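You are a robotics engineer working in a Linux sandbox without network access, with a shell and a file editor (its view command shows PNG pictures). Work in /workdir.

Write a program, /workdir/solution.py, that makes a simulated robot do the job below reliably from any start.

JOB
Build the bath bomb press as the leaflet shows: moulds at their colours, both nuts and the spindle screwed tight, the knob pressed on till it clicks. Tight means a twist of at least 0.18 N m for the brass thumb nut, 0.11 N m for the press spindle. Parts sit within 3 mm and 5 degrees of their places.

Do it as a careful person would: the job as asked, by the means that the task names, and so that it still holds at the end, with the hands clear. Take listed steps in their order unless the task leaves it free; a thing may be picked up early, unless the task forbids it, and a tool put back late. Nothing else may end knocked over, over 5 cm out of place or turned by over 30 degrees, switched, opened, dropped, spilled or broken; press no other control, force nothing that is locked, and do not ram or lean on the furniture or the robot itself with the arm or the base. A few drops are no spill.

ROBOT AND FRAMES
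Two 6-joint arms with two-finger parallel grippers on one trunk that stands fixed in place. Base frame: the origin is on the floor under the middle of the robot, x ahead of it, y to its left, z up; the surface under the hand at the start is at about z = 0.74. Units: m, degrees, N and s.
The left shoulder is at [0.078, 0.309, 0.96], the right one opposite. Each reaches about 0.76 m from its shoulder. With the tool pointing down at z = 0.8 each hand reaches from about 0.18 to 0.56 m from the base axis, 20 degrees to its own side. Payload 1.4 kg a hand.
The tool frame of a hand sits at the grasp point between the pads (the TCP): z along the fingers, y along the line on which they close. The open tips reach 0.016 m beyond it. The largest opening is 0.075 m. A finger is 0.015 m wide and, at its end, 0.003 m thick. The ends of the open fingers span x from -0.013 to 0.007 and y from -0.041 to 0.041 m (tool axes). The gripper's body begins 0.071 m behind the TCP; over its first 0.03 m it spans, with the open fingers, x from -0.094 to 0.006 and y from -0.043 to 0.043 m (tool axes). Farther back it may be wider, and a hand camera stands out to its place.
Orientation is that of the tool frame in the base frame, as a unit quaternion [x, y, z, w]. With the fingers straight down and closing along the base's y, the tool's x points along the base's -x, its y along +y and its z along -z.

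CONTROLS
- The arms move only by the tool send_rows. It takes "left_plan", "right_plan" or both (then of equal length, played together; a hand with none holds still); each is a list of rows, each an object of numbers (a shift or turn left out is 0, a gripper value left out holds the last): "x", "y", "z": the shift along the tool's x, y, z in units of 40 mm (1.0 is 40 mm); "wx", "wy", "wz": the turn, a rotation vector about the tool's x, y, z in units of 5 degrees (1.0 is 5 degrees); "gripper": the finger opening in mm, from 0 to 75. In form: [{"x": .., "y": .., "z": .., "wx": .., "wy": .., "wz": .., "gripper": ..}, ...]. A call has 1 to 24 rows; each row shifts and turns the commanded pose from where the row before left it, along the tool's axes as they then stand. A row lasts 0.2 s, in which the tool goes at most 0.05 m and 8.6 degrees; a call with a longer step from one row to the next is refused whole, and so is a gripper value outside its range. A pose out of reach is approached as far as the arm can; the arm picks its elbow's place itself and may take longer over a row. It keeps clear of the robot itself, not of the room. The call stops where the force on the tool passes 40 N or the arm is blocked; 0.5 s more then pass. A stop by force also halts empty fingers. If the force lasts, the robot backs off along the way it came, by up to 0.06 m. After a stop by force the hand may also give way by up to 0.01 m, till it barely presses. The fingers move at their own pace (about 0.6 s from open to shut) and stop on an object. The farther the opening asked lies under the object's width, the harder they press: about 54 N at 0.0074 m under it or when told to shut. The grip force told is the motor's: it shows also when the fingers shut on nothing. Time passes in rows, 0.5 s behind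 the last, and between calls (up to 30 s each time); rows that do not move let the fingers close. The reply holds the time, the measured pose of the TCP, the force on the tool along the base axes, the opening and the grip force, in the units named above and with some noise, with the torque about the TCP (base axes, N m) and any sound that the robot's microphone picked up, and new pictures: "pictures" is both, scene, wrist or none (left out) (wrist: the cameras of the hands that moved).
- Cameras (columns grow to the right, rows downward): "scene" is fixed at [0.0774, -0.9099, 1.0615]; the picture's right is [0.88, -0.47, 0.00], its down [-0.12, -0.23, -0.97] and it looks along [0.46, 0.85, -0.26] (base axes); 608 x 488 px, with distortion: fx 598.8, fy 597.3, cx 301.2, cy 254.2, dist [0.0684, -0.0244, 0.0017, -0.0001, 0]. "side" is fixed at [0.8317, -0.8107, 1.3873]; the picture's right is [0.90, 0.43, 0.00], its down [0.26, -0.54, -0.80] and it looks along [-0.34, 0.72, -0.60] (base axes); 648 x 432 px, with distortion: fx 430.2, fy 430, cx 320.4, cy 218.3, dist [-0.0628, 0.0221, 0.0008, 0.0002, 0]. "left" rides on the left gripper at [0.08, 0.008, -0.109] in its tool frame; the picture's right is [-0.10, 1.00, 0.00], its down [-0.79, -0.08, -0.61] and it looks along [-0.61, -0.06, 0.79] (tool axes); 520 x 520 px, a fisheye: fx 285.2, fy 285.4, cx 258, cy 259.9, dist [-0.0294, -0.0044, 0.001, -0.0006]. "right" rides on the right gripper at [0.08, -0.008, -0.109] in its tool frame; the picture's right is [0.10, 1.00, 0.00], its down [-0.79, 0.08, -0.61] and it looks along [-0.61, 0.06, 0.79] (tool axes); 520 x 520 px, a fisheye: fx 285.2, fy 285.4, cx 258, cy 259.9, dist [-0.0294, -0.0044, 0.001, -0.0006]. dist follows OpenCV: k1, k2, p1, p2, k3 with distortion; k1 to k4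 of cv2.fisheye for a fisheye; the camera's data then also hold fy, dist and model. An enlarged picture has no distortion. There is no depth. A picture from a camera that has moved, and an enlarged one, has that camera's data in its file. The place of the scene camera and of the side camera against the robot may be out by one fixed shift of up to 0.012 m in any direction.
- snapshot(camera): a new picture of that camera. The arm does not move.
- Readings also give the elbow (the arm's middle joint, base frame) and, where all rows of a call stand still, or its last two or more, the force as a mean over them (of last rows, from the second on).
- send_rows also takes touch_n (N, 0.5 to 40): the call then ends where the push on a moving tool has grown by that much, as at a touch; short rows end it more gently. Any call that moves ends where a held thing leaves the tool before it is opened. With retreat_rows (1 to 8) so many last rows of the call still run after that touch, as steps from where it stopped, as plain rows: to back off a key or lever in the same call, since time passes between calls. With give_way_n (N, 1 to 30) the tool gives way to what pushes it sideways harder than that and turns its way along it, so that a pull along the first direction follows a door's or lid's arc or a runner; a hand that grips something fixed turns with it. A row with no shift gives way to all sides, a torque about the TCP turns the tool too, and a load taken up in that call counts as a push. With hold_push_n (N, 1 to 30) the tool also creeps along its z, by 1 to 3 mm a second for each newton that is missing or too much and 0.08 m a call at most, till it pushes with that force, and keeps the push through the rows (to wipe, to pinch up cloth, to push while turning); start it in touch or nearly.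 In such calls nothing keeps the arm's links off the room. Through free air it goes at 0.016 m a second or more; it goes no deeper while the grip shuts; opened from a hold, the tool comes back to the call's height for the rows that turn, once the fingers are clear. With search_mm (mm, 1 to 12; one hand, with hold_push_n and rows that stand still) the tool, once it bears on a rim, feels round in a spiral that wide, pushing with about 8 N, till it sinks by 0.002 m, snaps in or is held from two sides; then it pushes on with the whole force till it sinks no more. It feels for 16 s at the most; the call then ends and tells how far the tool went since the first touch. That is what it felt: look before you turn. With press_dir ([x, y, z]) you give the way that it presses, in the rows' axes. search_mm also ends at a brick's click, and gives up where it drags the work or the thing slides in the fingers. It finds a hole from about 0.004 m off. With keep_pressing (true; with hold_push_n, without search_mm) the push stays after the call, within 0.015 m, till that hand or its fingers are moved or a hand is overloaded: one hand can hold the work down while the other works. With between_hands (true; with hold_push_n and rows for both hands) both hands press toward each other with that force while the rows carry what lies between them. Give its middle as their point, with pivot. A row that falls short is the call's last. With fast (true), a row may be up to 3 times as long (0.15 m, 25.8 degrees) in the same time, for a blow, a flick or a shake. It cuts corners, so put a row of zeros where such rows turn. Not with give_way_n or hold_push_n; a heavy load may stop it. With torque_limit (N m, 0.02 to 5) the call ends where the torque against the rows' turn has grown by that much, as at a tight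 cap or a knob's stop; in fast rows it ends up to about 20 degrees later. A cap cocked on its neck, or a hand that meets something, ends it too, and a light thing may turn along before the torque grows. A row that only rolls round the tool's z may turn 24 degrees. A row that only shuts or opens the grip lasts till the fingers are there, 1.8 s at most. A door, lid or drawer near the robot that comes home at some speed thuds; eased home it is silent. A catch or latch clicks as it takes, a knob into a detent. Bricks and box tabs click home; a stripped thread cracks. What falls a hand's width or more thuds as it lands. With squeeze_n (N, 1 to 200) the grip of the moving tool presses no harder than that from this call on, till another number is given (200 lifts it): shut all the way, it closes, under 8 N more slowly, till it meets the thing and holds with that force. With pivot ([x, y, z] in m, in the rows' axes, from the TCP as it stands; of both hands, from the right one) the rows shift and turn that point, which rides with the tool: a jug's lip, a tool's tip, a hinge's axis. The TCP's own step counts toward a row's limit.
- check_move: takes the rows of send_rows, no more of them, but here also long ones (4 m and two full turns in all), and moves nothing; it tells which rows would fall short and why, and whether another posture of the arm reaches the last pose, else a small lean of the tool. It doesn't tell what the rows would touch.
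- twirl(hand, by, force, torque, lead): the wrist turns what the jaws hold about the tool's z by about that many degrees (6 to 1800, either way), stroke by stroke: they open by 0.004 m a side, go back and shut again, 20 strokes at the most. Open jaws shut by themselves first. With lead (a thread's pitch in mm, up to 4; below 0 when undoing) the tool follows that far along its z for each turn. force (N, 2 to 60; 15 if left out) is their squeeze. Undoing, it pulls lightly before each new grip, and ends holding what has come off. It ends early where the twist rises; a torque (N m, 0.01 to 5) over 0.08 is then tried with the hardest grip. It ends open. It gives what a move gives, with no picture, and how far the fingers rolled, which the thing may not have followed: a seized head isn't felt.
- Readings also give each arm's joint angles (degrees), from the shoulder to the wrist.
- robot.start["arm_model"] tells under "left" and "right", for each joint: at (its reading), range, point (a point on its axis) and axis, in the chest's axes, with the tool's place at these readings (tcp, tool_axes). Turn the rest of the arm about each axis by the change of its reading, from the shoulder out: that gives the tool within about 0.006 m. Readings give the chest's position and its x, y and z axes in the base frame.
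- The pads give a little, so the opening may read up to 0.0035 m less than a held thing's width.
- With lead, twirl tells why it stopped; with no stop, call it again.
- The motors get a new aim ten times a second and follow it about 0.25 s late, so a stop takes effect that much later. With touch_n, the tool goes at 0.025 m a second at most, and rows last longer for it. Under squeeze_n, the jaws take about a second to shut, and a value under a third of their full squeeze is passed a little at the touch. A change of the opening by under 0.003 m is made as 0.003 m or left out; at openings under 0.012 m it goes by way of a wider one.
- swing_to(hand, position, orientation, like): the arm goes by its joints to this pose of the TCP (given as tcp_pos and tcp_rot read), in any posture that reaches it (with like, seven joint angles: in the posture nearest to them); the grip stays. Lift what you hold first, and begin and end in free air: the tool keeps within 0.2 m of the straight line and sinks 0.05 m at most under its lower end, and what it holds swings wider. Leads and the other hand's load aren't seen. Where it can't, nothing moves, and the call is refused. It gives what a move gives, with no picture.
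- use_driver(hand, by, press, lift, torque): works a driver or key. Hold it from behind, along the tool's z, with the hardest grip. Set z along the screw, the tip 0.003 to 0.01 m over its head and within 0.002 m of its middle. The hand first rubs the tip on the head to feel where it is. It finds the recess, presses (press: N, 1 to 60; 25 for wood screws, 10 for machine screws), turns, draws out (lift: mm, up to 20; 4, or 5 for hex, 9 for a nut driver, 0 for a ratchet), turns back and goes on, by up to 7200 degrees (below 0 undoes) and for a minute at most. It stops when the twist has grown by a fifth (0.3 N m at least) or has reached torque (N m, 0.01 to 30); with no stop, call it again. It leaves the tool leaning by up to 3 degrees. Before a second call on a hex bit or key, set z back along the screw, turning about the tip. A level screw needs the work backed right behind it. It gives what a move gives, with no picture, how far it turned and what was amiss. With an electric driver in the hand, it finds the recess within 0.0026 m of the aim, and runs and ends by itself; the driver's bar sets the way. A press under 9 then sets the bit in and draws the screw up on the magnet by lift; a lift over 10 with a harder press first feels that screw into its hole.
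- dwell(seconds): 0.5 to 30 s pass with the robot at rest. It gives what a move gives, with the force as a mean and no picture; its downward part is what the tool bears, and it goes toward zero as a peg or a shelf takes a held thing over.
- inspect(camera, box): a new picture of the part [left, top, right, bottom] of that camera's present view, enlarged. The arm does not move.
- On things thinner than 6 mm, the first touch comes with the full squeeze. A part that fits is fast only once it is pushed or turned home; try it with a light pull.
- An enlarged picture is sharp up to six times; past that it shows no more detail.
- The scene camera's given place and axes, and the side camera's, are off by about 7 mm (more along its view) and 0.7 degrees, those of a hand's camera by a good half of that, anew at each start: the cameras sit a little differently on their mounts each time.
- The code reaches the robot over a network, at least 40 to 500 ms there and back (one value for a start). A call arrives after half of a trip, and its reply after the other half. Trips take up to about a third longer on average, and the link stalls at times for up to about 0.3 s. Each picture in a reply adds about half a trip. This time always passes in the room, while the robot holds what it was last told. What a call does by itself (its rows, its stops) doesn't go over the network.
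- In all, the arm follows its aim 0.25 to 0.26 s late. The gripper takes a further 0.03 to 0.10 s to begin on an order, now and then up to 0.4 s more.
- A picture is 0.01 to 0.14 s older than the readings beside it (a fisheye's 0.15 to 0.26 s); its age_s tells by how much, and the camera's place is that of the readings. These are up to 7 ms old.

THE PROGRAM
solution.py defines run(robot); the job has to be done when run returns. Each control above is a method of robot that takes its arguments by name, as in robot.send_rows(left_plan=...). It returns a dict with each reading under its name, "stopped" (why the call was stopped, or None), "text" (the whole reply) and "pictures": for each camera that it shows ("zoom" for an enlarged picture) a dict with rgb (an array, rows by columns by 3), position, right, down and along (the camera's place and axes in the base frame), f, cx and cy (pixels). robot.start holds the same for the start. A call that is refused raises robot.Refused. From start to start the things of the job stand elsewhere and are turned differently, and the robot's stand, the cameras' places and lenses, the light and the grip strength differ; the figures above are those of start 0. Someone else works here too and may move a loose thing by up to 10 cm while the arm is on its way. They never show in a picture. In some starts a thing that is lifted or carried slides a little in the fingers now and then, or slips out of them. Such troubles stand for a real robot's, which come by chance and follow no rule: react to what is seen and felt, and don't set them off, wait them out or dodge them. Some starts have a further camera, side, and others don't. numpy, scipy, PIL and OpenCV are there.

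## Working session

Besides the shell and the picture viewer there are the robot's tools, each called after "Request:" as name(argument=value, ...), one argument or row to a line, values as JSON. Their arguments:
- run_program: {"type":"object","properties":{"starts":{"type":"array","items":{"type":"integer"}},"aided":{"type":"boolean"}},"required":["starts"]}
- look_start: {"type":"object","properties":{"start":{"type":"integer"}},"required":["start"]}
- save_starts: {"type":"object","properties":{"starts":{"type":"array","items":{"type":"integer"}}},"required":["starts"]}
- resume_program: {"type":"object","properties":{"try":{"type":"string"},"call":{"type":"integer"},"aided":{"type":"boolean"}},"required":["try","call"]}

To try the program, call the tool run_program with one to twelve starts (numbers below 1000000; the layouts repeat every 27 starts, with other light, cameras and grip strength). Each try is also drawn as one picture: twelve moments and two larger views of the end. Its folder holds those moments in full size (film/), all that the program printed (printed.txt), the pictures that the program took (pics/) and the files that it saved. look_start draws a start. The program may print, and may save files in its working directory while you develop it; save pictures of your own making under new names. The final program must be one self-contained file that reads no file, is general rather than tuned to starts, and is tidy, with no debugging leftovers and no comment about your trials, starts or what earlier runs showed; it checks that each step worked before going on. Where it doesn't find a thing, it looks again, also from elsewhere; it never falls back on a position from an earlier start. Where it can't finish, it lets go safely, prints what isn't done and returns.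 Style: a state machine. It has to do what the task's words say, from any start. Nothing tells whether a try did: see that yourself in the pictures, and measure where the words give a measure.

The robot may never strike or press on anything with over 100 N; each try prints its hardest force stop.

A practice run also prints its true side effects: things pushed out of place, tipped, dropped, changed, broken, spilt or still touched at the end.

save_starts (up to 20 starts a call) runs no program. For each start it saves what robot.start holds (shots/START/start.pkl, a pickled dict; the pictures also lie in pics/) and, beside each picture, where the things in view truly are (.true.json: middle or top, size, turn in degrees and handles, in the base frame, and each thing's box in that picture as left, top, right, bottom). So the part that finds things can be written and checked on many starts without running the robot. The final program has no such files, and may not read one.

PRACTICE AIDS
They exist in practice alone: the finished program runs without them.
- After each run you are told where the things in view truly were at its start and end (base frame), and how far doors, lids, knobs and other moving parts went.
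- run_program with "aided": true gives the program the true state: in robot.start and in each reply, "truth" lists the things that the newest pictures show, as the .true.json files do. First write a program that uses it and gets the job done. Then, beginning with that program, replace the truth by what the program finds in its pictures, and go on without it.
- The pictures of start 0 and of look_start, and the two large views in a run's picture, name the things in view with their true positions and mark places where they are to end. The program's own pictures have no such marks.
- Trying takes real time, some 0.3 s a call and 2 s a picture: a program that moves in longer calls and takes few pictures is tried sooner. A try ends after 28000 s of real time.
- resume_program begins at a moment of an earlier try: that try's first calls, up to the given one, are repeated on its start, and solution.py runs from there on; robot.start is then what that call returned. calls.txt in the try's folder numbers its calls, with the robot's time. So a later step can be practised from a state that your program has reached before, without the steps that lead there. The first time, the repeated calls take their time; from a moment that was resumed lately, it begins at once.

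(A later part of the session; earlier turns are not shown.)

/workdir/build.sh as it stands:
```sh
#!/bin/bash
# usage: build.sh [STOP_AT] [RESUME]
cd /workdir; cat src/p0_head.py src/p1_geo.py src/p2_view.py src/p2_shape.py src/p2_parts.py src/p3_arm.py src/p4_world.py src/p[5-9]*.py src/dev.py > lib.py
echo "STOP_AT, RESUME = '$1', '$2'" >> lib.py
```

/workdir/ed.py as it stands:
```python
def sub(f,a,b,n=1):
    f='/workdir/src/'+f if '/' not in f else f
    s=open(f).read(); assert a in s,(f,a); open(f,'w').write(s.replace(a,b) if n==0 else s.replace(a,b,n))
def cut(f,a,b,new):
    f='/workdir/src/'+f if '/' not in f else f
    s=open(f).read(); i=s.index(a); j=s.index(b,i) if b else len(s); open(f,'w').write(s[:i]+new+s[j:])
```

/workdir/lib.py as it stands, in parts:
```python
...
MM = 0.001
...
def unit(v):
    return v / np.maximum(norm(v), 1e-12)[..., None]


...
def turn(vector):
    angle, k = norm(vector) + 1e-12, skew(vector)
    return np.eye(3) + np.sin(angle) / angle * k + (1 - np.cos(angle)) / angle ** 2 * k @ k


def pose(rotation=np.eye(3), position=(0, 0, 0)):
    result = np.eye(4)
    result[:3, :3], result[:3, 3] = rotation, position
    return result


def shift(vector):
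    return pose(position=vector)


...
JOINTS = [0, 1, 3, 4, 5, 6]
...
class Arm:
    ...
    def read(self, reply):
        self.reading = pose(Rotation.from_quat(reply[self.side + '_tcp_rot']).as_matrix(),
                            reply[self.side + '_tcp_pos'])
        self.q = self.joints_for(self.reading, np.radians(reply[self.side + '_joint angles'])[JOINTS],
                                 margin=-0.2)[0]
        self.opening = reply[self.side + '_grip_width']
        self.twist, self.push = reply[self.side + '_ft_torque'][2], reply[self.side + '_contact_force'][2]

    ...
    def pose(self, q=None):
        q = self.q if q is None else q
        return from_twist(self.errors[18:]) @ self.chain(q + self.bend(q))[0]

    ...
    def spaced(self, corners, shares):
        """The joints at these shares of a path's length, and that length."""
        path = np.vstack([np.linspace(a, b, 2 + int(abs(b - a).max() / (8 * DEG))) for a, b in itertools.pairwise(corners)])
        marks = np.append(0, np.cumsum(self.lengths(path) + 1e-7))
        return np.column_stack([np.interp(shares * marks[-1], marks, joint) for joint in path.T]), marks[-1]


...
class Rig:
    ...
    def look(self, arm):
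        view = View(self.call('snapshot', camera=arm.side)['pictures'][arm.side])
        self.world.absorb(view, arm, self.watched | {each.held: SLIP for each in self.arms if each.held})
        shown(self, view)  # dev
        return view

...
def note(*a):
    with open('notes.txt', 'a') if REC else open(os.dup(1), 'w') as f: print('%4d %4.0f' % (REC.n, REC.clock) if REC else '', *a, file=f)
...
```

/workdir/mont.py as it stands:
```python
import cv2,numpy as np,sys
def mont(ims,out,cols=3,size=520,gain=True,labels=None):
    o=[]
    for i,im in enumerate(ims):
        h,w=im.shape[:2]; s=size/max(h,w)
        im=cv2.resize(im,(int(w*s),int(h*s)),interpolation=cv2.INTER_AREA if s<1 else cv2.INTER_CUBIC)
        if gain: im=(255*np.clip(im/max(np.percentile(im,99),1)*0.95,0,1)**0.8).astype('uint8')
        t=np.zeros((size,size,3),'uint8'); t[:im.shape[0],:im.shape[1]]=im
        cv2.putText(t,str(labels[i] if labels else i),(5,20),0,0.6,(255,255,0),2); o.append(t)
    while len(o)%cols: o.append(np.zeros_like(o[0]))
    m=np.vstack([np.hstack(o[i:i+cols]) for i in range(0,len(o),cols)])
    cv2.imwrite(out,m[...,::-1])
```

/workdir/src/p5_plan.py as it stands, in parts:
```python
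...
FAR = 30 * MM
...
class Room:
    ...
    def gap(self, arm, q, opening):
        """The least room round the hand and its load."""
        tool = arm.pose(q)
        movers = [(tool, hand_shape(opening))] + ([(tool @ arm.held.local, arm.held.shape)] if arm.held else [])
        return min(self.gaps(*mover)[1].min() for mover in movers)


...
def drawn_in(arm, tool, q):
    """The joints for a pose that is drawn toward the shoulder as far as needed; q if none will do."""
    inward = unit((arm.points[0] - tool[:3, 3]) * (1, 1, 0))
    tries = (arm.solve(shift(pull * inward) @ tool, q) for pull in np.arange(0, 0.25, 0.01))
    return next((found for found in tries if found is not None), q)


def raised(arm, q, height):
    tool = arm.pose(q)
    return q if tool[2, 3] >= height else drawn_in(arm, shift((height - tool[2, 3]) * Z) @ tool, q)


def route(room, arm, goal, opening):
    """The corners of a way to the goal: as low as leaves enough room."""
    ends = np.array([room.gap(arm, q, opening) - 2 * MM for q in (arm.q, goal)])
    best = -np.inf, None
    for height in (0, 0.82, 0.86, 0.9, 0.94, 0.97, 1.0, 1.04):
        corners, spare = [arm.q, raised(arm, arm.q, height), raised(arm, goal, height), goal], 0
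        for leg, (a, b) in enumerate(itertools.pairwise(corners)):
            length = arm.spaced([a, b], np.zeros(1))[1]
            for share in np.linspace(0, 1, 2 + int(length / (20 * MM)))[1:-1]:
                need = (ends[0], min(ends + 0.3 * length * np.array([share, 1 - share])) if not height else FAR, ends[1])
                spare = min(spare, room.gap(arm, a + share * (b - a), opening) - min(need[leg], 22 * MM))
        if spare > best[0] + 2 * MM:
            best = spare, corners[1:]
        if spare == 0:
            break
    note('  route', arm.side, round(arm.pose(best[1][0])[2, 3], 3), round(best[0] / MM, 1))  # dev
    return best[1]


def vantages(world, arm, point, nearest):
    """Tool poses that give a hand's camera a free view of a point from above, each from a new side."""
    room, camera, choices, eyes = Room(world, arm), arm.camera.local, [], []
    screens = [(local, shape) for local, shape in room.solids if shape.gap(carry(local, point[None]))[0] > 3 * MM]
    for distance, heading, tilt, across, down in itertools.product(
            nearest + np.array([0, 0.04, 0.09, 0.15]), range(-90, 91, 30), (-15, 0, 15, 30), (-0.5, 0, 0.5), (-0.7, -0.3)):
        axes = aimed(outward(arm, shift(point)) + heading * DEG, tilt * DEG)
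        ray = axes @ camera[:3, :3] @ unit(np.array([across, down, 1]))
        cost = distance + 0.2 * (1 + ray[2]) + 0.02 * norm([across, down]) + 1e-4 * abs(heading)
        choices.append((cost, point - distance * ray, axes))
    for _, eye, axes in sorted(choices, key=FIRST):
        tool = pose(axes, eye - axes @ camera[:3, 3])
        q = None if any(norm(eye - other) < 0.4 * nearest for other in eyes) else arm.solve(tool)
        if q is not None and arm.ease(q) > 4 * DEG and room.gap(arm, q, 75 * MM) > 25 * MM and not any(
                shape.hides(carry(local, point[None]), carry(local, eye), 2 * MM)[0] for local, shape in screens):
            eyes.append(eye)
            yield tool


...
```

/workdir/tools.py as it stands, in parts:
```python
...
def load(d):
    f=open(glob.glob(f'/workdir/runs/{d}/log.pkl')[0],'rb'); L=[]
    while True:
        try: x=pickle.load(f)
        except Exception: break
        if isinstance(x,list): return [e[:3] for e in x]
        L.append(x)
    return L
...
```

```bash
cd /workdir && export OMP_NUM_THREADS=1 && cat > /tmp/e.py <<'E'
from ed import *
cut('p5_plan.py','''def route(room''','''def vantages''','''def between(arm, a, b, share):
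    """The joints part of the way from a to b, with the tool's height and tilt changed in proportion."""
    q = a + share * (b - a)
    tool, mean = arm.pose(q), (1 - share) * arm.pose(a)[2] + share * arm.pose(b)[2]
    righted = tool @ pose(turn(np.cross(unit(mean[:3]), tool[2, :3])))
    return drawn_in(arm, shift((mean[3] - tool[2, 3]) * Z) @ righted, q)


def route(room, arm, goal, opening):
    """A way to the goal that is as low as leaves enough room."""
    ends = np.array([room.gap(arm, q, opening) - 2 * MM for q in (arm.q, goal)])
    best = -np.inf, None
    for height in (0, 0.82, 0.86, 0.9, 0.94, 0.97, 1.0, 1.04):
        corners, way, spare = [arm.q, raised(arm, arm.q, height), raised(arm, goal, height), goal], [], 0
        for leg, (a, b) in enumerate(itertools.pairwise(corners)):
            length = arm.spaced([a, b], np.zeros(1))[1]
            for share in np.linspace(0, 1, 2 + int(length / (20 * MM)))[1:-1]:
                way.append(between(arm, a, b, share))
                need = (ends[0], min(ends + 0.3 * length * np.array([share, 1 - share])) if not height else FAR, ends[1])
                spare = min(spare, room.gap(arm, way[-1], opening) - min(need[leg], 22 * MM))
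            way.append(b)
        if spare > best[0] + 2 * MM:
            best = spare, way
        if spare == 0:
            break
    note('  route', arm.side, round(max(arm.pose(q)[2, 3] for q in best[1]), 3), round(best[0] / MM, 1))  # dev
    return best[1]


''')
E
PYTHONPATH=. python /tmp/e.py && ./build.sh && (python fake.py q 27 28 29 32 33 36 > /tmp/a.txt & python fake.py q 41 43 46 49 51 52 > /tmp/b.txt; wait); cat /tmp/a.txt /tmp/b.txt
```

```text
The press is built.
27 cpu 87 robot 707s looks 201 tlo:l5 ylo:l5 plo:l5 sle:l25 sle:l25 sle:l45 tup:l0 yup:l0 pup:l0 tub:r20 tub:r25 pla:r21 (400,-79|0>0) pla:r0 bar:r27 (399,-80|16>0) bar:r0 nut:r0 nut:r0 (400,0|0>0) nut:l0 spi:r25 kno:r0
The press is built.
28 cpu 71 robot 690s looks 201 tlo:l5 ylo:l5 plo:l5 sle:l25 sle:l20 sle:l40 tup:l0 yup:l0 pup:l0 tub:r20 tub:r25 pla:r20 (400,-119|0>0) pla:r10 bar:r65 (385,-459|49>0) bar:r0 nut:r0 nut:r0 (400,0|0>0) nut:l0 spi:r35 kno:r0
The press is built.
29 cpu 47 robot 700s looks 201 tlo:l5 ylo:l5 plo:l5 sle:l30 sle:l30 sle:l55 tup:l0 yup:l0 pup:l0 tub:r20 tub:r25 pla:r11 (400,-79|0>0) pla:r0 bar:r27 (382,-459|32>0) bar:r0 nut:r0 nut:r0 (400,0|0>0) nut:l0 spi:r20 kno:r0
The press is built.
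32 cpu 58 robot 723s looks 199 tlo:l5 ylo:l5 plo:l5 sle:l35 sle:l30 sle:l25 tup:l0 yup:l15 pup:l0 tub:r20 tub:r25 pla:r11 (400,-159|0>0) pla:r0 bar:r22 (399,-160|16>0) bar:r0 nut:r0 nut:r0 (400,-19|0>0) nut:l0 spi:r30 kno:r5
The press is built.
33 cpu 45 robot 718s looks 200 tlo:l5 ylo:l5 plo:l5 sle:l25 sle:l20 sle:l55 tup:l0 yup:l0 pup:l0 tub:r20 tub:r25 pla:r30 (360,-500|0>0) pla:r0 bar:r32 (360,-500|16>0) bar:r0 nut:r0 nut:r0 (400,0|0>0) nut:l0 spi:r15 kno:r0
The press is built.
36 cpu 67 robot 704s looks 200 tlo:l5 ylo:l5 plo:l5 sle:l30 sle:l25 sle:l20 tup:l0 yup:l0 pup:l0 tub:r20 tub:r65 pla:r14 (401,-79|19>0) pla:r0 bar:r27 (360,-500|16>0) bar:r0 nut:r0 nut:r0 (400,0|0>0) nut:l0 spi:r15 kno:r5
The press is built.
41 cpu 103 robot 677s looks 199 tlo:l5 ylo:l5 plo:l5 sle:l25 sle:l25 sle:l25 tup:l0 yup:l0 pup:l0 tub:r20 tub:r25 pla:r10 bar:r25 (399,-79|16>0) bar:r0 nut:r0 nut:r0 (400,0|0>0) nut:l0 spi:r10 kno:r0
The press is built.
43 cpu 60 robot 708s looks 197 tlo:l5 ylo:l5 plo:l5 sle:l30 sle:l30 sle:l0 tup:l0 yup:l0 pup:l0 tub:r20 tub:r25 pla:r21 (340,-500|0>0) pla:r0 bar:r22 (399,-80|16>0) bar:r0 nut:r0 nut:r0 (400,0|0>0) nut:l0 spi:r0 kno:r5
The press is built.
46 cpu 57 robot 717s looks 199 tlo:l5 ylo:l5 plo:l5 sle:l30 sle:l30 sle:l35 tup:l20 yup:l0 pup:l0 tub:r20 tub:r25 pla:r21 (400,-139|0>0) pla:r0 bar:r27 (399,-140|16>0) bar:r0 nut:r0 nut:r0 (400,0|0>0) nut:l0 spi:r45 kno:r5
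The press is built.
49 cpu 49 robot 705s looks 203 tlo:l5 ylo:l5 plo:l5 sle:l35 sle:l25 sle:l40 tup:l0 yup:l10 pup:l0 tub:r20 tub:r25 pla:r14 (401,-159|19>0) pla:r0 bar:r27 (399,-160|16>0) bar:r0 nut:r0 nut:r0 (400,-19|0>0) nut:l0 spi:r20 kno:r10
The press is built.
51 cpu 37 robot 684s looks 201 tlo:l5 ylo:l5 plo:l5 sle:l35 sle:l30 sle:l40 tup:l0 yup:l0 pup:l0 tub:r25 tub:r25 pla:r11 (400,-179|0>0) pla:r10 bar:r27 (399,-180|16>0) bar:r0 nut:r0 (400,0|0>0) nut:l0 nut:r0 spi:r0 kno:r0
The press is built.
52 cpu 68 robot 706s looks 199 tlo:l5 ylo:l5 plo:l5 sle:l30 sle:l25 sle:l50 tup:l0 yup:l0 pup:l0 tub:r20 tub:r20 pla:r11 (400,-139|0>0) pla:r10 bar:r22 (399,-139|16>0) bar:r0 nut:r0 nut:r5 (400,0|0>0) nut:l0 spi:r20 kno:r0
```

```bash
cd /workdir && cp -r src bak/src_v2 && ./build.sh && cp lib.py solution.py
```

```text
(no output)
```

Request:
run_program(
  starts=[27,29,36,51],
)

```text
start 27: the program ran to its end; ended at 457 s after 239 calls; force stops 0; side effects: none; picture: runs/020_start27/film.png
truly, at the start (base frame, m): press base middle [0.469, -0.068, 0.81], turned -90.0 degrees; pink lower mould middle [0.444, 0.207, 0.759], turned -95.0 degrees; mould sleeve middle [0.701, 0.364, 0.766], turned 21.0 degrees; pink upper mould middle [0.535, 0.283, 0.762], turned -95.0 degrees; yellow lower mould middle [0.459, 0.374, 0.759], turned -95.0 degrees; mould sleeve middle [0.619, 0.275, 0.77], turned -95.0 degrees; yellow upper mould middle [0.527, 0.199, 0.762], turned -95.0 degrees; teal lower mould middle [0.451, 0.29, 0.759], turned -95.0 degrees; mould sleeve middle [0.611, 0.192, 0.77], turned -95.0 degrees; teal upper mould middle [0.542, 0.367, 0.762], turned -95.0 degrees; wide press plate middle [0.59, -0.07, 0.761],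 turned -90.0 degrees; red head bar middle [0.657, -0.07, 0.763], turned -90.0 degrees; stop tube middle [0.56, -0.3, 0.775], turned -90.0 degrees; stop tube middle [0.454, -0.524, 0.771], turned 98.0 degrees; brass thumb nut middle [0.48, -0.295, 0.751], turned -90.0 degrees; brass thumb nut middle [0.509, -0.35, 0.751], turned -150.0 degrees
truly, at the end (base frame, m): press base middle [0.293, 0.003, 0.81], turned -89.0 degrees; pink lower mould middle [0.297, 0.082, 0.769], turned -48.0 degrees; mould sleeve middle [0.524, 0.033, 0.767], turned 134.0 degrees; pink upper mould middle [0.535, 0.283, 0.762], turned -95.0 degrees; yellow lower mould middle [0.298, 0.004, 0.769], turned 149.0 degrees; mould sleeve middle [0.298, 0.004, 0.786], turned -124.0 degrees; yellow upper mould middle [0.527, 0.199, 0.762], turned -95.0 degrees; teal lower mould middle [0.299, -0.074, 0.769], turned -71.0 degrees; mould sleeve middle [0.299, -0.075, 0.786], turned -172.0 degrees; teal upper mould middle [0.542, 0.367, 0.762], turned -95.0 degrees; wide press plate middle [0.59, -0.07, 0.761], turned -90.0 degrees; red head bar middle [0.657, -0.07, 0.763], turned -90.0 degrees; stop tube middle [0.56, -0.3, 0.775], turned -90.0 degrees; stop tube middle [0.454, -0.524, 0.771], turned 98.0 degrees; brass thumb nut middle [0.48, -0.295, 0.751], turned -90.0 degrees; brass thumb nut middle [0.509, -0.35, 0.751], turned -150.0 degrees
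Not done: sleeve, teal upper mould, yellow upper mould, pink upper mould, tube, tube, plate, bar, nut, nut, spindle, knob
1008 s real, 456 s; 210 sleeve: the left hand is held up; 212 sleeve: the left hand is held up; 214 sleeve: the left hand is held up; 216 sleeve: the left hand is held up; 218 sleeve: the left hand is held up; 220 sleeve: the left hand is held up; 222 sleeve: the left hand is held up; 224 sleeve: the left hand is held up; 226 sleeve: the left hand is held up; 228 sleeve: the left hand is held up; 230 sleeve: the left hand is held up; 232 sleeve: the left hand is held up

start 29: the program ran to its end; ended at 863 s after 485 calls; force stops 0; side effects: none; picture: runs/020_start29/film.png
truly, at the start (base frame, m): press base middle [0.49, -0.07, 0.81], turned -90.0 degrees; pink lower mould middle [0.461, 0.166, 0.759], turned -90.0 degrees; mould sleeve middle [0.698, 0.4, 0.766], turned -130.0 degrees; pink upper mould middle [0.545, 0.25, 0.762], turned -90.0 degrees; yellow lower mould middle [0.461, 0.334, 0.759], turned -90.0 degrees; mould sleeve middle [0.629, 0.25, 0.77], turned -90.0 degrees; yellow upper mould middle [0.545, 0.166, 0.762], turned -90.0 degrees; teal lower mould middle [0.461, 0.25, 0.759], turned -90.0 degrees; mould sleeve middle [0.629, 0.166, 0.77], turned -90.0 degrees; teal upper mould middle [0.545, 0.334, 0.762], turned -90.0 degrees; wide press plate middle [0.59, -0.07, 0.761], turned -90.0 degrees; red head bar middle [0.668, -0.147, 0.762], turned -86.0 degrees; stop tube middle [0.56, -0.3, 0.775], turned -90.0 degrees; stop tube middle [0.557, -0.492, 0.771], turned 79.0 degrees; brass thumb nut middle [0.48, -0.295, 0.751], turned -90.0 degrees; brass thumb nut middle [0.458, -0.383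, 0.751], turned 104.0 degrees
truly, at the end (base frame, m): press base middle [0.303, 0.001, 0.81], turned -90.0 degrees; pink lower mould middle [0.308, 0.078, 0.769], turned -31.0 degrees; mould sleeve middle [0.308, 0.079, 0.786], turned 108.0 degrees; pink upper mould middle [0.307, 0.079, 0.804], turned 150.0 degrees; yellow lower mould middle [0.309, 0.0, 0.769], turned 145.0 degrees; mould sleeve middle [0.309, -0.001, 0.786], turned -142.0 degrees; yellow upper mould middle [0.309, -0.001, 0.804], turned 125.0 degrees; teal lower mould middle [0.308, -0.078, 0.769], turned -66.0 degrees; mould sleeve middle [0.307, -0.078, 0.786], turned -154.0 degrees; teal upper mould middle [0.308, -0.078, 0.804], turned -153.0 degrees; wide press plate middle [0.309, 0.001, 0.828], turned -90.0 degrees; red head bar middle [0.72, -0.13, 0.747], turned -90.0 degrees; stop tube middle [0.307, -0.137, 0.791], turned 121.0 degrees; stop tube middle [0.309, 0.138, 0.791], turned 173.0 degrees; brass thumb nut middle [0.48, -0.295, 0.751], turned -90.0 degrees; brass thumb nut middle [0.458, -0.383, 0.751], turned 104.0 degrees
Not done: bar, nut, nut, spindle, knob
1753 s real, 863 s; 184 sleeve: the sleeve is not where it was; 204 sleeve: the left hand is held up; 206 sleeve: the left hand is held up; 208 sleeve: the left hand is held up; 210 sleeve: the left hand is held up; 264 teal upper mould: he teal upper mould does not sit in its place; 457 bar: the fingers missed the bar; 460 bar: the right hand is held up; 463 bar: the right hand is held up; 466 bar: the right hand is held up; 469 bar: the right hand is held up; 471 bar: the right hand is held up

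start 36: the program ran to its end; ended at 1848 s after 1074 calls; force stops 0; side effects: none; picture: runs/020_start36/film.png
truly, at the start (base frame, m): press base middle [0.49, -0.058, 0.81], turned -89.0 degrees; pink lower mould middle [0.463, 0.174, 0.759], turned -87.0 degrees; mould sleeve middle [0.621, 0.351, 0.77], turned -87.0 degrees; pink upper mould middle [0.542, 0.262, 0.762], turned -87.0 degrees; yellow lower mould middle [0.453, 0.341, 0.759], turned -87.0 degrees; mould sleeve middle [0.631, 0.276, 0.77], turned 84.0 degrees; yellow upper mould middle [0.547, 0.179, 0.762], turned -87.0 degrees; teal lower mould middle [0.458, 0.257, 0.759], turned -87.0 degrees; mould sleeve middle [0.638, 0.195, 0.77], turned 74.0 degrees; teal upper mould middle [0.537, 0.346, 0.762], turned -87.0 degrees; wide press plate middle [0.59, -0.07, 0.761], turned -90.0 degrees; red head bar middle [0.657, -0.07, 0.763], turned -90.0 degrees; stop tube middle [0.56, -0.3, 0.775], turned -90.0 degrees; stop tube middle [0.597, -0.359, 0.761], turned 138.0 degrees; brass thumb nut middle [0.48, -0.295, 0.751], turned -90.0 degrees; brass thumb nut middle [0.453, -0.409, 0.751], turned -2.0 degrees
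truly, at the end (base frame, m): press base middle [0.305, 0.002, 0.81], turned -90.0 degrees; pink lower mould middle [0.312, 0.08, 0.769], turned -106.0 degrees; mould sleeve middle [0.313, 0.08, 0.786], turned -175.0 degrees; pink upper mould middle [0.313, 0.08, 0.804], turned -62.0 degrees; yellow lower mould middle [0.311, 0.003, 0.769], turned 139.0 degrees; mould sleeve middle [0.311, 0.003, 0.786], turned 22.0 degrees; yellow upper mould middle [0.311, 0.003, 0.804], turned 156.0 degrees; teal lower mould middle [0.311, -0.075, 0.769], turned -69.0 degrees; mould sleeve middle [0.31, -0.075, 0.786], turned -19.0 degrees; teal upper mould middle [0.31, -0.076, 0.804], turned -13.0 degrees; wide press plate middle [0.311, 0.002, 0.828], turned -90.0 degrees; red head bar middle [0.311, 0.003, 0.862], turned 90.0 degrees; stop tube middle [0.31, -0.135, 0.791], turned -47.0 degrees; stop tube middle [0.312, 0.139, 0.791], turned -93.0 degrees; brass thumb nut middle [0.311, -0.135, 0.877], turned 20.0 degrees; brass thumb nut middle [0.312, 0.139, 0.877], turned 165.0 degrees
The press is built.
4261 s real, 1848 s; 325 tube: the tube sticks; 327 tube: the left hand is held up; 329 tube: the left hand is held up; 473 bar: the bar does not sit in its place; 484 bar: the bar is not where it was; 515 bar: the bar sticks; 560 bar: the bar does not sit in its place; 605 bar: the bar does not sit in its place; 639 bar: the bar sticks; 679 bar: the bar sticks; 720 bar: the bar sticks; 762 bar: the bar sticks

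start 51: the program ran to its end; ended at 322 s after 215 calls; force stops 0; side effects: none; picture: runs/020_start51/film.png
truly, at the start (base frame, m): press base middle [0.45, -0.067, 0.81], turned 83.0 degrees; pink lower mould middle [0.461, 0.166, 0.759], turned -90.0 degrees; mould sleeve middle [0.677, 0.413, 0.766], turned -178.0 degrees; pink upper mould middle [0.545, 0.25, 0.762], turned -90.0 degrees; yellow lower mould middle [0.461, 0.334, 0.759], turned -90.0 degrees; mould sleeve middle [0.644, 0.245, 0.77], turned 26.0 degrees; yellow upper mould middle [0.545, 0.166, 0.762], turned -90.0 degrees; teal lower mould middle [0.461, 0.25, 0.759], turned -90.0 degrees; mould sleeve middle [0.629, 0.166, 0.77], turned -90.0 degrees; teal upper mould middle [0.481, 0.412, 0.758], turned 131.0 degrees; wide press plate middle [0.59, -0.07, 0.761], turned -90.0 degrees; red head bar middle [0.663, -0.047, 0.763], turned 93.0 degrees; stop tube middle [0.56, -0.3, 0.775], turned -90.0 degrees; stop tube middle [0.589, -0.51, 0.771], turned 22.0 degrees; brass thumb nut middle [0.48, -0.295, 0.751], turned -90.0 degrees; brass thumb nut middle [0.48, -0.355, 0.751], turned -90.0 degrees
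truly, at the end (base frame, m): press base middle [0.292, -0.002, 0.81], turned 90.0 degrees; pink lower mould middle [0.286, -0.08, 0.769], turned 36.0 degrees; mould sleeve middle [0.677, 0.413, 0.766], turned -178.0 degrees; pink upper mould middle [0.555, 0.255, 0.762], turned -87.0 degrees; yellow lower mould middle [0.286, -0.001, 0.769], turned -38.0 degrees; mould sleeve middle [0.646, 0.245, 0.77], turned 26.0 degrees; yellow upper mould middle [0.547, 0.167, 0.762], turned -90.0 degrees; teal lower mould middle [0.285, 0.076, 0.769], turned -51.0 degrees; mould sleeve middle [0.358, 0.227, 0.767], turned -155.0 degrees; teal upper mould middle [0.481, 0.412, 0.758], turned 131.0 degrees; wide press plate middle [0.59, -0.07, 0.761], turned -90.0 degrees; red head bar middle [0.663, -0.047, 0.763], turned 93.0 degrees; stop tube middle [0.56, -0.3, 0.775], turned -90.0 degrees; stop tube middle [0.589, -0.51, 0.771], turned 22.0 degrees; brass thumb nut middle [0.48, -0.295, 0.751], turned -90.0 degrees; brass thumb nut middle [0.48, -0.355, 0.751], turned -90.0 degrees
Not done: sleeve, sleeve, sleeve, teal upper mould, yellow upper mould, pink upper mould, tube, tube, plate, bar, nut, nut, spindle, knob
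724 s real, 322 s; 175 sleeve: the sleeve does not go in; 179 sleeve: the left hand is held up; 183 sleeve: the left hand is held up; 187 sleeve: the left hand is held up; 198 sleeve: the left hand is held up; 201 sleeve: the left hand is held up; 203 sleeve: the left hand is held up; 205 sleeve: the left hand is held up; 207 sleeve: the left hand is held up; 209 sleeve: the left hand is held up; 211 sleeve: the left hand is held up
```

```bash
cd /workdir && awk '$1>=175 && $1<=216' runs/020_start27/notes.txt | cut -c1-190
```

```text
 175  328     align [ 3.33 -4.35 21.22 -0.19 -0.34  0.41]
 176  330     align [ 3.33 -4.46 21.22 -0.19 -0.34  0.41]
 177  331     align [ 3.33 -4.43 21.23 -0.14 -0.34  0.3 ]
 179  332     look l base:0.64 sleev:0.74 bar:0.48
 179  332     align [ 3.6  -4.43 21.11 -0.18 -0.32  0.34]
 180  334     align [ 4.06 -4.54 20.86  0.09 -0.43  0.34]
 181  335     align [ 4.06 -4.64 20.86  0.09 -0.43  0.34]
 182  337     align [ 4.17 -4.54 20.86  0.09 -0.44  0.34]
 183  338     align [ 4.17 -4.54 20.86  0.09 -0.44  0.34]
 186  342     look l base:0.65 sleev:0.77 bar:0.40
 186  342   entered [ 4.39 -3.92 24.12  0.2  -0.42  0.28]
 187  345     align [ 7.57 -9.43 24.52 -0.53 -0.24 -0.08]
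 188  347     align [-6.63 12.5  22.41  0.57  0.14  0.07]
 189  349     align [-5.87  9.72 21.18  0.51  0.14 -0.08]
 190  352     align [-5.87  9.72 21.18  0.51  0.14 -0.08]
 191  353     align [-5.87  9.72 21.18  0.51  0.14 -0.08]
 193  355     look l base:0.64 sleev:0.73
 193  355     align [-5.82  9.87 21.03  0.55  0.12 -0.09]
 194  358     align [-5.83  9.77 21.03  0.55  0.13 -0.09]
 195  360     align [-5.83  9.77 21.03  0.55  0.13 -0.09]
 196  362     align [-5.83  9.77 21.03  0.55  0.13 -0.09]
 197  364     align [-5.83  9.77 21.03  0.55  0.13 -0.09]
 200  368     look l base:0.64 sleev:0.75
 200  368   entered [-10.49  17.16  24.18   0.54   0.13  -0.11]
 201  370     align [-10.56  16.36  20.18   0.54   0.13  -0.11]
 202  372     align [-10.56  16.36  20.18   0.54   0.13  -0.11]
 203  373     align [-10.67  16.36  20.17   0.54   0.13  -0.11]
 204  374     align [-10.67  16.36  20.17   0.54   0.13  -0.11]
 205  375     align [-10.66  16.46  20.08   0.54   0.13  -0.11]
 207  377     look l base:0.66 sleev:0.75
 207  377     align [-10.62  16.45  20.03   0.53   0.13  -0.11]
 208  379     align [-10.62  16.45  20.03   0.53   0.13  -0.11]
 210  383 TROUBLE the left hand is held up
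 210  383 == recover sleeve left
 212  387 TROUBLE the left hand is held up
 212  387 == recover sleeve left
 214  392 TROUBLE the left hand is held up
 214  392 == recover sleeve left
 216  398 TROUBLE the left hand is held up
 216  398 == recover sleeve left
```

```bash
cd /workdir && awk '$1>=125 && $1<=203' runs/020_start51/notes.txt | grep -v align | cut -c1-170; cat ov.py
```

```text
 127  201     look l base:0.80 sleev:0.80
 129  203     look l base:0.85 sleev:0.85
 129  203   entered [ 0.44 -0.85  0.68 -0.12 -0.25 -0.1 ]
 132  206     look l base:0.82 sleev:0.83
 136  210     look l base:0.85 sleev:0.81
 136  210   entered [-0.51  0.55  0.95 -0.3  -0.11  0.08]
 140  213     look l base:0.77 sleev:0.83
 143  217     look l base:0.85 sleev:0.82
 143  217   entered [0.24 0.46 1.8  0.16 0.08 0.18]
 146  220     look l base:0.84 sleev:0.85
 150  223     look l base:0.81 sleev:0.80
 150  223   entered [ 1.24 -1.6   0.77  0.23 -0.1  -0.19]
 153  226     look l base:0.85 sleev:0.84
 156  229     look l base:0.85 sleev:0.84
 156  229   entered [ 0.24 -2.14  1.13 -0.33 -0.24 -0.15]
 159  232     look l base:0.78 sleev:0.85
 161  234     look l base:0.82 sleev:0.82
 161  234   entered [ 2.15 -0.68  1.5  -0.01 -0.25 -0.01]
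 165  238     look l base:0.87 sleev:0.84 bar:0.50
 168  241     look l base:0.82 sleev:0.84
 168  241   entered [ 0.34 -2.97  1.54 -0.22  0.08 -0.13]
 172  245     look l base:0.85 sleev:0.82
 174  247     look l base:0.83 sleev:0.82
 174  247   entered [-0.38  1.09  2.39 -0.37 -0.22  0.14]
 175  249 TROUBLE the sleeve does not go in
 175  249 == recover sleeve left
 177  250     look l sleev:0.79
 177  250 == choose sleeve left
 177  250 == set_down sleeve left
 177  250   stage [360. 220. 740.] [0. 0. 1.] [0. 0. 1.]
 177  250   route left 0.97 0.0
 179  258 TROUBLE the left hand is held up
 179  258 == recover sleeve left
 181  260     look l sleev:0.75
 181  260 == choose sleeve left
 181  260 == set_down sleeve left
 181  260   stage [360. 220. 740.] [0. 0. 1.] [0. 0. 1.]
 181  260   route left 0.906 0.0
 183  265 TROUBLE the left hand is held up
 183  265 == recover sleeve left
 185  267     look l sleev:0.75
 185  267 == choose sleeve left
 185  267 == set_down sleeve left
 185  267   stage [360. 220. 740.] [0. 0. 1.] [0. 0. 1.]
 185  267   route left 0.88 0.0
 187  272 TROUBLE the left hand is held up
 187  272 == recover sleeve left
 189  273     look l sleev:0.75
 189  273 == choose sleeve left
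 189  273 == set_down sleeve left
 189  273   stage [360. 220. 740.] [0. 0. 1.] [0. 0. 1.]
 189  273   route left 0.829 0.0
 191  275     look l sleev:0.70
 193  279   set down [-1.87  0.23  0.55 -0.09 -0.49 -0.43]
 196  281     look l sleev:0.82
 196  281 == choose sleeve left
 196  281   sits [ -63.58 -143.06  -20.29] 0.6
 196  281 == plan sleeve left
 196  281   plan left True 1.5 0.0 [ 0.  0. -1.] [357.75 221.37 740.3 ] [0. 0. 1.]
 196  281 == grasp sleeve left
 196  281   route left 0.86 0.0
 198  288 TROUBLE the left hand is held up
 198  288 == recover sleeve left
 201  293 TROUBLE the left hand is held up
 201  293 == recover sleeve left
 203  298 TROUBLE the left hand is held up
 203  298 == recover sleeve left
import sys,cv2,glob
from mont import mont
ims=[];lab=[]
for a in sys.argv[1:]:
    if '_' in a or ':' in a: run=a if '_' in a else a.replace(':','_start'); continue
    F=sorted(glob.glob(f'/workdir/runs/{run}/ov/*.jpg')); f=min(F,key=lambda f:abs(int(f[-8:-4])-int(a))); ims.append(cv2.imread(f)[...,::-1]); lab.append(run[9:]+':'+f[-8:-4])
n=len(ims); mont(ims,'/workdir/v/a.png',3 if n>4 or n==3 else 2,620 if n>4 or n==3 else 780,gain=False,labels=lab)
```

```bash
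cd /workdir && cat > cl.py <<'E'
import sys; from tools import *
from lib import *
run,a,b=sys.argv[1].replace(':','_start'),int(sys.argv[2]),int(sys.argv[3]); L=load(run)
for i in range(a,b+1):
    n,k,r=L[i]
    if n=='snapshot': print(i,'snap',k['camera']); continue
    sides=[s for s in('left','right') if s+'_plan' in k]
    for s in sides:
        print(i,s[0],len(k[s+'_plan']),{x:y for x,y in k.items() if 'plan' not in x},'t%.0f'%r.get('clock',0),np.round(r[s+'_tcp_pos'],3),np.round(np.array(r[s+'_joint angles'])[JOINTS]),'F',r[s+'_contact_force'],'g',r[s+'_grip_width'],r['stopped'] or '', (r['text'].split('\n')[0][:150] if len(sys.argv)>4 else ''))
E
python cl.py 020:27 160 178 t;  python cl.py 020:27 208 214 t; awk '$1>=140 && $1<=175' runs/020_start27/notes.txt | cut -c1-190
```

```text
160 l 22 {} t306 [0.67 0.35 0.81] [ -1.  59.  61.  20. 106.  17.] F [-3.4, -0.6, 1.1] g 0.0655  clock: 305.8
161 snap left
162 l 5 {} t308 [0.69 0.35 0.8 ] [ -2.  67.  51.  22. 105.  17.] F [-1.2, 0.3, 0.1] g 0.0655  clock: 308.4
163 snap left
164 l 5 {} t311 [0.71 0.36 0.78] [ -2.  75.  37.  27. 106.  16.] F [3.1, 0.5, 0.2] g 0.0655  clock: 311.2
165 snap left
166 l 3 {} t313 [0.7  0.36 0.77] [ -3.  77.  34.  29. 105.  16.] F [2.5, -0.2, 0.3] g 0.0655  clock: 313.4
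167 snap left
168 l 3 {} t316 [0.7  0.36 0.77] [ -3.  77.  34.  29. 105.  16.] F [-1.2, -0.3, 0.0] g 0.0655  clock: 315.8
169 l 1 {'squeeze_n': 200} t318 [0.7  0.36 0.77] [ -3.  77.  34.  29. 105.  16.] F [0.0, 0.5, -0.2] g 0.0536  clock: 317.6
170 l 4 {} t319 [0.7  0.36 0.79] [ -3.  76.  34.  32. 104.  16.] F [-1.3, -0.1, -1.1] g 0.0536  clock: 319.3
171 snap left
172 l 21 {} t325 [0.3  0.09 0.85] [ 56.  10. 131.  22. 132.  63.] F [-0.5, 0.1, 0.7] g 0.0536  clock: 325.4
173 snap left
174 l 6 {} t327 [0.3  0.09 0.85] [ 56.  10. 131.  22. 132.  63.] F [0.1, -0.3, 0.7] g 0.0536  clock: 327.4
175 l 6 {} t328 [0.3  0.09 0.85] [ 56.  10. 131.  22. 132.  63.] F [-0.3, 1.3, 0.1] g 0.0536  clock: 328.5
176 l 6 {} t330 [0.3  0.09 0.85] [ 56.  10. 131.  22. 132.  63.] F [-0.3, 0.9, -0.1] g 0.0536  clock: 329.6
177 l 6 {} t331 [0.3  0.09 0.85] [ 56.  10. 131.  22. 132.  63.] F [-1.0, 1.1, -0.6] g 0.0536  clock: 330.7
178 l 6 {} t332 [0.3  0.09 0.85] [ 56.  10. 131.  22. 132.  63.] F [0.2, 0.0, 0.5] g 0.0536  clock: 331.8
208 l 7 {} t379 [0.29 0.11 0.85] [ 56.   6. 136.  22. 132.  62.] F [0.4, -0.2, -0.6] g 0.0536  clock: 378.8
209 l 7 {} t381 [0.28 0.12 0.85] [ 56.   4. 139.  22. 132.  62.] F [0.5, -0.6, 0.2] g 0.0536  clock: 380.6
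210 l 7 {} t383 [0.3  0.09 0.86] [ 56.   8. 130.  26. 132.  63.] F [-0.2, 0.2, -0.6] g 0.0536  clock: 383.0
211 l 7 {} t384 [0.3  0.1  0.85] [ 56.   8. 133.  23. 132.  62.] F [-0.3, -0.3, -1.4] g 0.0536  clock: 384.3
212 l 7 {} t387 [0.28 0.11 0.88] [ 56.   2. 133.  31. 132.  62.] F [-0.3, -0.3, -0.8] g 0.0536  clock: 386.6
213 l 9 {} t389 [0.3  0.08 0.84] [ 56.  14. 127.  26. 132.  63.] F [-0.5, 1.4, -1.2] g 0.0536  clock: 388.9
214 l 12 {} t392 [0.27 0.13 0.86] [ 56.  -2. 139.  28. 132.  62.] F [-0.4, -1.5, -0.5] g 0.0536  clock: 392.2
 140  270     look l sleev:0.72
 140  270   at grasp [ 2.89 -1.9  -0.56  0.05  0.84 -0.04]
 142  272   shifted sleeve [ 0.35  1.9  -0.01  0.06  0.08 -0.01] 0.22 0.71
 142  272     look l sleev:0.71
 142  272   at grasp [-2.65 -1.25  0.75 -0.08 -0.75  0.11]
 144  276   took sleeve 53.6
 146  277     look l sleev:0.74
 146  277   in hand [-1.19  0.04 -1.28 -0.05 -0.28  0.11]
 146  277 == bring sleeve left
 146  277   route left 0.86 -0.5
 148  283     look l base:0.77 sleev:0.79
 148  283 == enter sleeve left
 148  283     align [ 8.01 -4.31 17.61 -0.6  -1.01  0.17]
 149  286     align [-1.5   0.5  -1.38  0.02  0.23  0.05]
 150  286   shifted base [-0.3  -1.21 -0.19  0.2  -0.16 -0.23] 0.65 0.75
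 150  286     look l base:0.75 sleev:0.79
 150  286     align [-1.31  1.54 -1.2  -0.14  0.34  0.21]
 151  288     align [-0.56  0.94 -0.59  0.38 -0.01 -0.  ]
 152  289     align [ 0.3   0.22  0.04  0.34 -0.11  0.01]
 154  291     look l base:0.72 sleev:0.76
 154  291   entered [-1.23  0.41 -5.63  0.41  0.14 -0.05]
 154  291 == lower sleeve left
 156  294     look l base:0.68 sleev:0.70
 156  294   seated [-0.39 -0.06  0.36  0.03  0.05 -0.01]
 156  294 == release sleeve left
 159  298     look l base:0.69 sleev:0.76 bar:0.44
 159  298   sits [-0.43 -0.18  0.15] 0.5
 159  298 == tick_off sleeve left
 159  298 == choose sleeve left
 159  298   sits [407.98 280.65 -18.71] 0.7
 159  298 == plan sleeve left
 159  298   plan left True -0.08 0.75 [-0.71  0.   -0.71] [700.04 358.12 739.76] [-0.01  0.    1.  ]
 159  298 == grasp sleeve left
 159  298   route left 0.9 0.0
 161  306     look l sleev:0.79
 161  306   at grasp [ -1.04  -1.4  -53.01   0.37  -0.07  -0.05]
 163  308     look l sleev:0.76
 163  308   at grasp [ -0.54  -0.47 -24.93   0.24   0.06  -0.16]
 165  311   shifted sleeve [ 1.06  1.   -0.59 -0.02  0.39 -0.01] 0.7 0.8
 165  311     look l sleev:0.80
 165  311   at grasp [-3.71 -2.57 -4.2  -0.02 -0.94 -0.05]
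 167  313     look l sleev:0.74
 167  313   at grasp [ 6.43  1.61  2.16 -0.25  0.73  0.14]
 169  318   took sleeve 53.6
 171  319     look l sleev:0.81
 171  319   in hand [-4.35 -0.16 -1.11 -0.33  0.1  -0.24]
 171  319 == bring sleeve left
 171  319   route left 0.9 0.0
 173  325     look l base:0.58 sleev:0.73 bar:0.45
 173  325 == enter sleeve left
 173  325     align [ 3.23 -4.36 21.12 -0.19 -0.34  0.41]
 174  327     align [ 3.33 -4.35 21.22 -0.19 -0.34  0.41]
 175  328     align [ 3.33 -4.35 21.22 -0.19 -0.34  0.41]
```

```bash
cd /workdir && python - <<'E'
from tools import *
L=load('020_start27')
for i in (172,174,210): print(i,L[i][2]['text'],'\n')
print(L[0][2]['arm_model']['left'])
L=load('020_start51')
for i in (178,179): print(i,L[i][2]['text'],'\n')
E
python cl.py 020:51 118 130; python cl.py 020:51 175 200
```

```text
172 clock: 325.4
left_tcp_pos: [0.3033, 0.0875, 0.847]
left_tcp_rot: [-0.108, 0.918, 0.066, 0.376]
left_contact_force: [-0.5, 0.1, 0.7]
left_ft_torque: [0.02, 0.0, -0.02]
left_grip_width: 0.0536
left_gripper_force: 54.2
left_joint angles: [56.0, 10.3, 0.0, 130.8, 22.3, 132.3, 62.8]
left_elbow: [0.0981, 0.244, 1.22]
left hand out of reach, approached as far as the arm can: row 20 (row 20: the arm would meet the robot's body; short by 0.007 m and 0.0 degrees)
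right_tcp_pos: [0.2999, -0.4196, 0.9705]
right_tcp_rot: [0.0, 1.0, 0.003, 0.004]
right_contact_force: [-0.5, -0.7, 0.2]
right_ft_torque: [-0.02, 0.03, 0.01]
right_grip_width: 0.0396
right_gripper_force: 0.0
right_joint angles: [-23.2, 7.7, 0.0, 98.5, 73.7, 89.5, -23.1]
right_elbow: [0.1108, -0.3221, 1.2219]
left joints allow a turn about the tool's z of: [190.0, -50.0]
chest position: [-0.0001, -0.0001, 0.9601]
chest axes: [[1.0, 0.0, 0.0], [0.0, 1.0, 0.0], [0.0, 0.0, 1.0]] 

174 clock: 327.4
left_tcp_pos: [0.3034, 0.0875, 0.8471]
left_tcp_rot: [-0.108, 0.918, 0.066, 0.376]
left_contact_force: [0.1, -0.3, 0.7]
left_ft_torque: [0.0, 0.02, -0.01]
left_grip_width: 0.0536
left_gripper_force: 54.2
left_joint angles: [56.0, 10.3, 0.0, 130.8, 22.3, 132.3, 62.8]
left_elbow: [0.0981, 0.244, 1.22]
left hand out of reach, approached as far as the arm can: row 1 (row 1: the arm would meet the robot's body; short by 0.004 m and 0.0 degrees)
right_tcp_pos: [0.2999, -0.4195, 0.9705]
right_tcp_rot: [0.0, 1.0, 0.003, 0.004]
right_contact_force: [-0.3, -0.6, 0.7]
right_ft_torque: [0.03, -0.04, 0.0]
right_grip_width: 0.0396
right_gripper_force: 0.0
right_joint angles: [-23.2, 7.7, 0.0, 98.5, 73.7, 89.5, -23.1]
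right_elbow: [0.1108, -0.3221, 1.2219]
left joints allow a turn about the tool's z of: [190.0, -50.0]
chest position: [-0.0001, -0.0001, 0.9601]
chest axes: [[1.0, 0.0, 0.0], [0.0, 1.0, 0.0], [0.0, 0.0, 1.0]] 

210 clock: 383.0
left_tcp_pos: [0.2987, 0.0916, 0.8575]
left_tcp_rot: [-0.1, 0.92, 0.073, 0.372]
left_contact_force: [-0.2, 0.2, -0.6]
left_ft_torque: [0.01, 0.01, 0.01]
left_grip_width: 0.0536
left_gripper_force: 53.4
left_joint angles: [56.3, 8.3, 0.0, 130.0, 26.2, 132.3, 62.7]
left_elbow: [0.0921, 0.2519, 1.221]
right_tcp_pos: [0.2999, -0.4195, 0.9705]
right_tcp_rot: [0.0, 1.0, 0.004, 0.004]
right_contact_force: [-0.1, -0.6, 0.3]
right_ft_torque: [0.01, 0.02, -0.02]
right_grip_width: 0.0396
right_gripper_force: 0.0
right_joint angles: [-23.2, 7.7, 0.0, 98.5, 73.7, 89.4, -23.2]
right_elbow: [0.1108, -0.3221, 1.2219]
left joints allow a turn about the tool's z of: [190.0, -50.0]
chest position: [-0.0001, -0.0001, 0.9601]
chest axes: [[1.0, 0.0, 0.0], [0.0, 1.0, 0.0], [0.0, 0.0, 1.0]] 

{'at': [-27.74, 5.75, 0.0, 96.09, 77.76, 90.57, -27.48], 'range': [[-148.0, 173.0], [-88.0, 118.0], [0.0, 0.0], [2.0, 175.0], [-88.0, 88.0], [2.0, 178.0], [-118.0, 118.0]], 'point': [[0.06, 0.3, -0.0409], [0.0777, 0.3093, 0.0], [0.0777, 0.3093, 0.0], [0.1011, 0.3216, 0.2627], [0.3243, 0.4389, 0.2711], [0.3597, 0.4576, 0.1974], [0.3248, 0.4396, 0.1618]], 'axis': [[0.0, 0.0, -1.0], [-0.4654, 0.8851, 0.0], [0.0, 0.0, 0.0], [-0.4654, 0.8851, 0.0], [-0.4654, 0.8851, 0.0], [0.8851, 0.4654, 0.0068], [-0.0014, -0.012, 0.9999]], 'slides': [False, False, False, False, False, False, False], 'tcp': [0.2809, 0.441, 0.0307], 'tool_axes': [[-1.0, -0.0046, -0.0015], [-0.0046, 0.9999, 0.012], [0.0014, 0.012, -0.9999]]}
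178 clock: 256.5
left_tcp_pos: [0.3331, 0.2206, 0.8287]
left_tcp_rot: [0.249, 0.914, -0.102, 0.305]
left_contact_force: [0.4, -0.3, 0.3]
left_ft_torque: [0.01, 0.02, -0.04]
left_grip_width: 0.053
left_gripper_force: 58.6
left_joint angles: [10.5, -4.6, 0.0, 152.4, -3.2, 76.1, -15.5]
left_elbow: [0.059, 0.3, 1.223]
right_tcp_pos: [0.2744, -0.4291, 0.9725]
right_tcp_rot: [-0.008, 1.0, -0.016, 0.025]
right_contact_force: [0.6, 0.3, 0.4]
right_ft_torque: [0.01, 0.01, -0.01]
right_grip_width: 0.0396
right_gripper_force: 0.1
right_joint angles: [-26.2, 0.4, 0.0, 105.4, 70.7, 90.4, -27.2]
right_elbow: [0.0799, -0.3101, 1.2239]
left joints allow a turn about the tool's z of: [100.0, -140.0]
chest position: [0.0002, 0.0, 0.9599]
chest axes: [[1.0, 0.0, 0.0], [0.0, 1.0, 0.0], [0.0, 0.0, 1.0]] 

179 clock: 258.3
left_tcp_pos: [0.3206, 0.2198, 0.8519]
left_tcp_rot: [0.246, 0.917, -0.106, 0.297]
left_contact_force: [-0.1, 0.1, -1.2]
left_ft_torque: [-0.02, -0.01, -0.04]
left_grip_width: 0.053
left_gripper_force: 58.7
left_joint angles: [11.1, -11.7, 0.0, 150.9, 6.5, 76.2, -14.6]
left_elbow: [0.027, 0.3063, 1.2179]
right_tcp_pos: [0.2744, -0.4291, 0.9725]
right_tcp_rot: [-0.008, 1.0, -0.016, 0.025]
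right_contact_force: [-0.2, -0.6, 0.5]
right_ft_torque: [0.02, 0.03, -0.02]
right_grip_width: 0.0396
right_gripper_force: 0.2
right_joint angles: [-26.2, 0.4, 0.0, 105.4, 70.7, 90.4, -27.2]
right_elbow: [0.0799, -0.3101, 1.2239]
left joints allow a turn about the tool's z of: [110.0, -140.0]
chest position: [0.0002, 0.0, 0.9599]
chest axes: [[1.0, 0.0, 0.0], [0.0, 1.0, 0.0], [0.0, 0.0, 1.0]] 

118 l 5 {} t190 [0.63 0.17 0.78] [13. 58. 69. 16. 93.  4.] F [-4.7, 0.1, 0.3] g 0.0664  
119 snap left
120 l 1 {'squeeze_n': 200} t192 [0.63 0.17 0.78] [13. 58. 69. 15. 93.  4.] F [-0.9, -0.5, -0.2] g 0.053  
121 l 6 {} t194 [0.63 0.17 0.81] [13. 55. 68. 21. 92.  4.] F [0.2, -0.1, -1.0] g 0.053  
122 snap left
123 l 15 {} t198 [0.29 0.09 0.84] [ 56.  20. 116.  49. 129.  92.] F [-0.6, 1.8, -0.8] g 0.053  
124 snap left
125 l 4 {} t200 [0.29 0.08 0.83] [ 56.  22. 116.  47. 129.  93.] F [0.1, -0.7, -0.2] g 0.053  
126 l 2 {} t201 [0.29 0.09 0.83] [ 56.  22. 117.  47. 129.  92.] F [0.6, -0.8, -0.8] g 0.053  
127 snap left
128 l 5 {} t203 [0.29 0.09 0.83] [ 56.  22. 117.  46. 129.  92.] F [-1.1, 0.2, 1.0] g 0.053  
129 snap left
130 l 3 {} t205 [0.29 0.09 0.84] [ 56.  20. 116.  48. 129.  93.] F [-0.6, 0.5, 0.1] g 0.053  
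175 l 3 {} t249 [0.29 0.09 0.84] [ 56.  21. 116.  49. 129.  93.] F [1.2, -2.0, -0.8] g 0.053  
176 l 5 {} t250 [0.29 0.08 0.86] [ 56.  19. 112.  55. 129.  93.] F [0.5, 0.8, -1.7] g 0.053  
177 snap left
178 l 21 {} t256 [0.33 0.22 0.83] [ 10.  -5. 152.  -3.  76. -16.] F [0.4, -0.3, 0.3] g 0.053  
179 l 6 {} t258 [0.32 0.22 0.85] [ 11. -12. 151.   6.  76. -15.] F [-0.1, 0.1, -1.2] g 0.053  
180 l 7 {} t260 [0.32 0.22 0.9 ] [ 12. -18. 143.  21.  76. -14.] F [0.0, 0.3, -0.6] g 0.053  
181 snap left
182 l 7 {} t263 [0.32 0.23 0.82] [  9.  -6. 157.  -6.  75. -17.] F [0.0, 0.1, -0.6] g 0.053  
183 l 7 {} t265 [0.29 0.23 0.84] [  9. -17. 159.   3.  75. -17.] F [0.5, -0.7, -0.5] g 0.053  
184 l 7 {} t267 [0.28 0.23 0.87] [  9. -27. 155.  17.  75. -17.] F [-0.4, 0.5, -1.2] g 0.053  
185 snap left
186 l 7 {} t270 [0.32 0.23 0.81] [ 10.  -3. 158. -10.  76. -16.] F [0.5, 0.7, 0.2] g 0.053  
187 l 6 {} t272 [0.3  0.23 0.82] [ 10. -12. 162.  -5.  76. -16.] F [-0.7, 0.1, 0.1] g 0.053  
188 l 7 {} t273 [0.3  0.23 0.82] [ 10. -12. 162.  -5.  76. -16.] F [-0.2, -0.4, 0.3] g 0.053  
189 snap left
190 l 6 {} t275 [0.34 0.22 0.8 ] [ 10.   5. 154. -14.  76. -17.] F [-0.6, -0.1, 0.8] g 0.053  
191 snap left
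192 l 4 {} t277 [0.35 0.22 0.78] [ 10.  10. 153. -19.  75. -16.] F [-0.4, 0.2, 0.0] g 0.053  
193 l 5 {} t279 [0.35 0.22 0.78] [  9.  12. 154. -23.  75. -17.] F [-0.2, 0.7, 1.7] g 0.053  
194 l 1 {'squeeze_n': 200} t280 [0.35 0.22 0.78] [  9.  12. 154. -23.  75. -17.] F [-0.4, 0.5, 1.1] g 0.065  
195 l 5 {} t281 [0.33 0.23 0.8 ] [  8.   2. 157. -14.  73. -18.] F [1.4, -1.3, 0.5] g 0.065  
196 snap left
197 l 15 {} t286 [0.36 0.23 0.81] [ 18.  30. 109.  45.  88. -45.] F [1.0, -0.8, 5.2] g 0.065  
198 l 6 {} t288 [0.36 0.23 0.81] [ 18.  32. 106.  48.  87. -45.] F [-0.3, -0.8, 20.2] g 0.0653  
199 l 1 {'squeeze_n': 200} t289 [0.36 0.23 0.81] [ 18.  31. 106.  48.  87. -45.] F [-0.1, -0.2, 0.5] g 0.075  
200 l 7 {} t291 [0.38 0.22 0.81] [ 17.  34. 100.  52.  86. -46.] F [-0.2, -0.4, -0.6] g 0.075  
```

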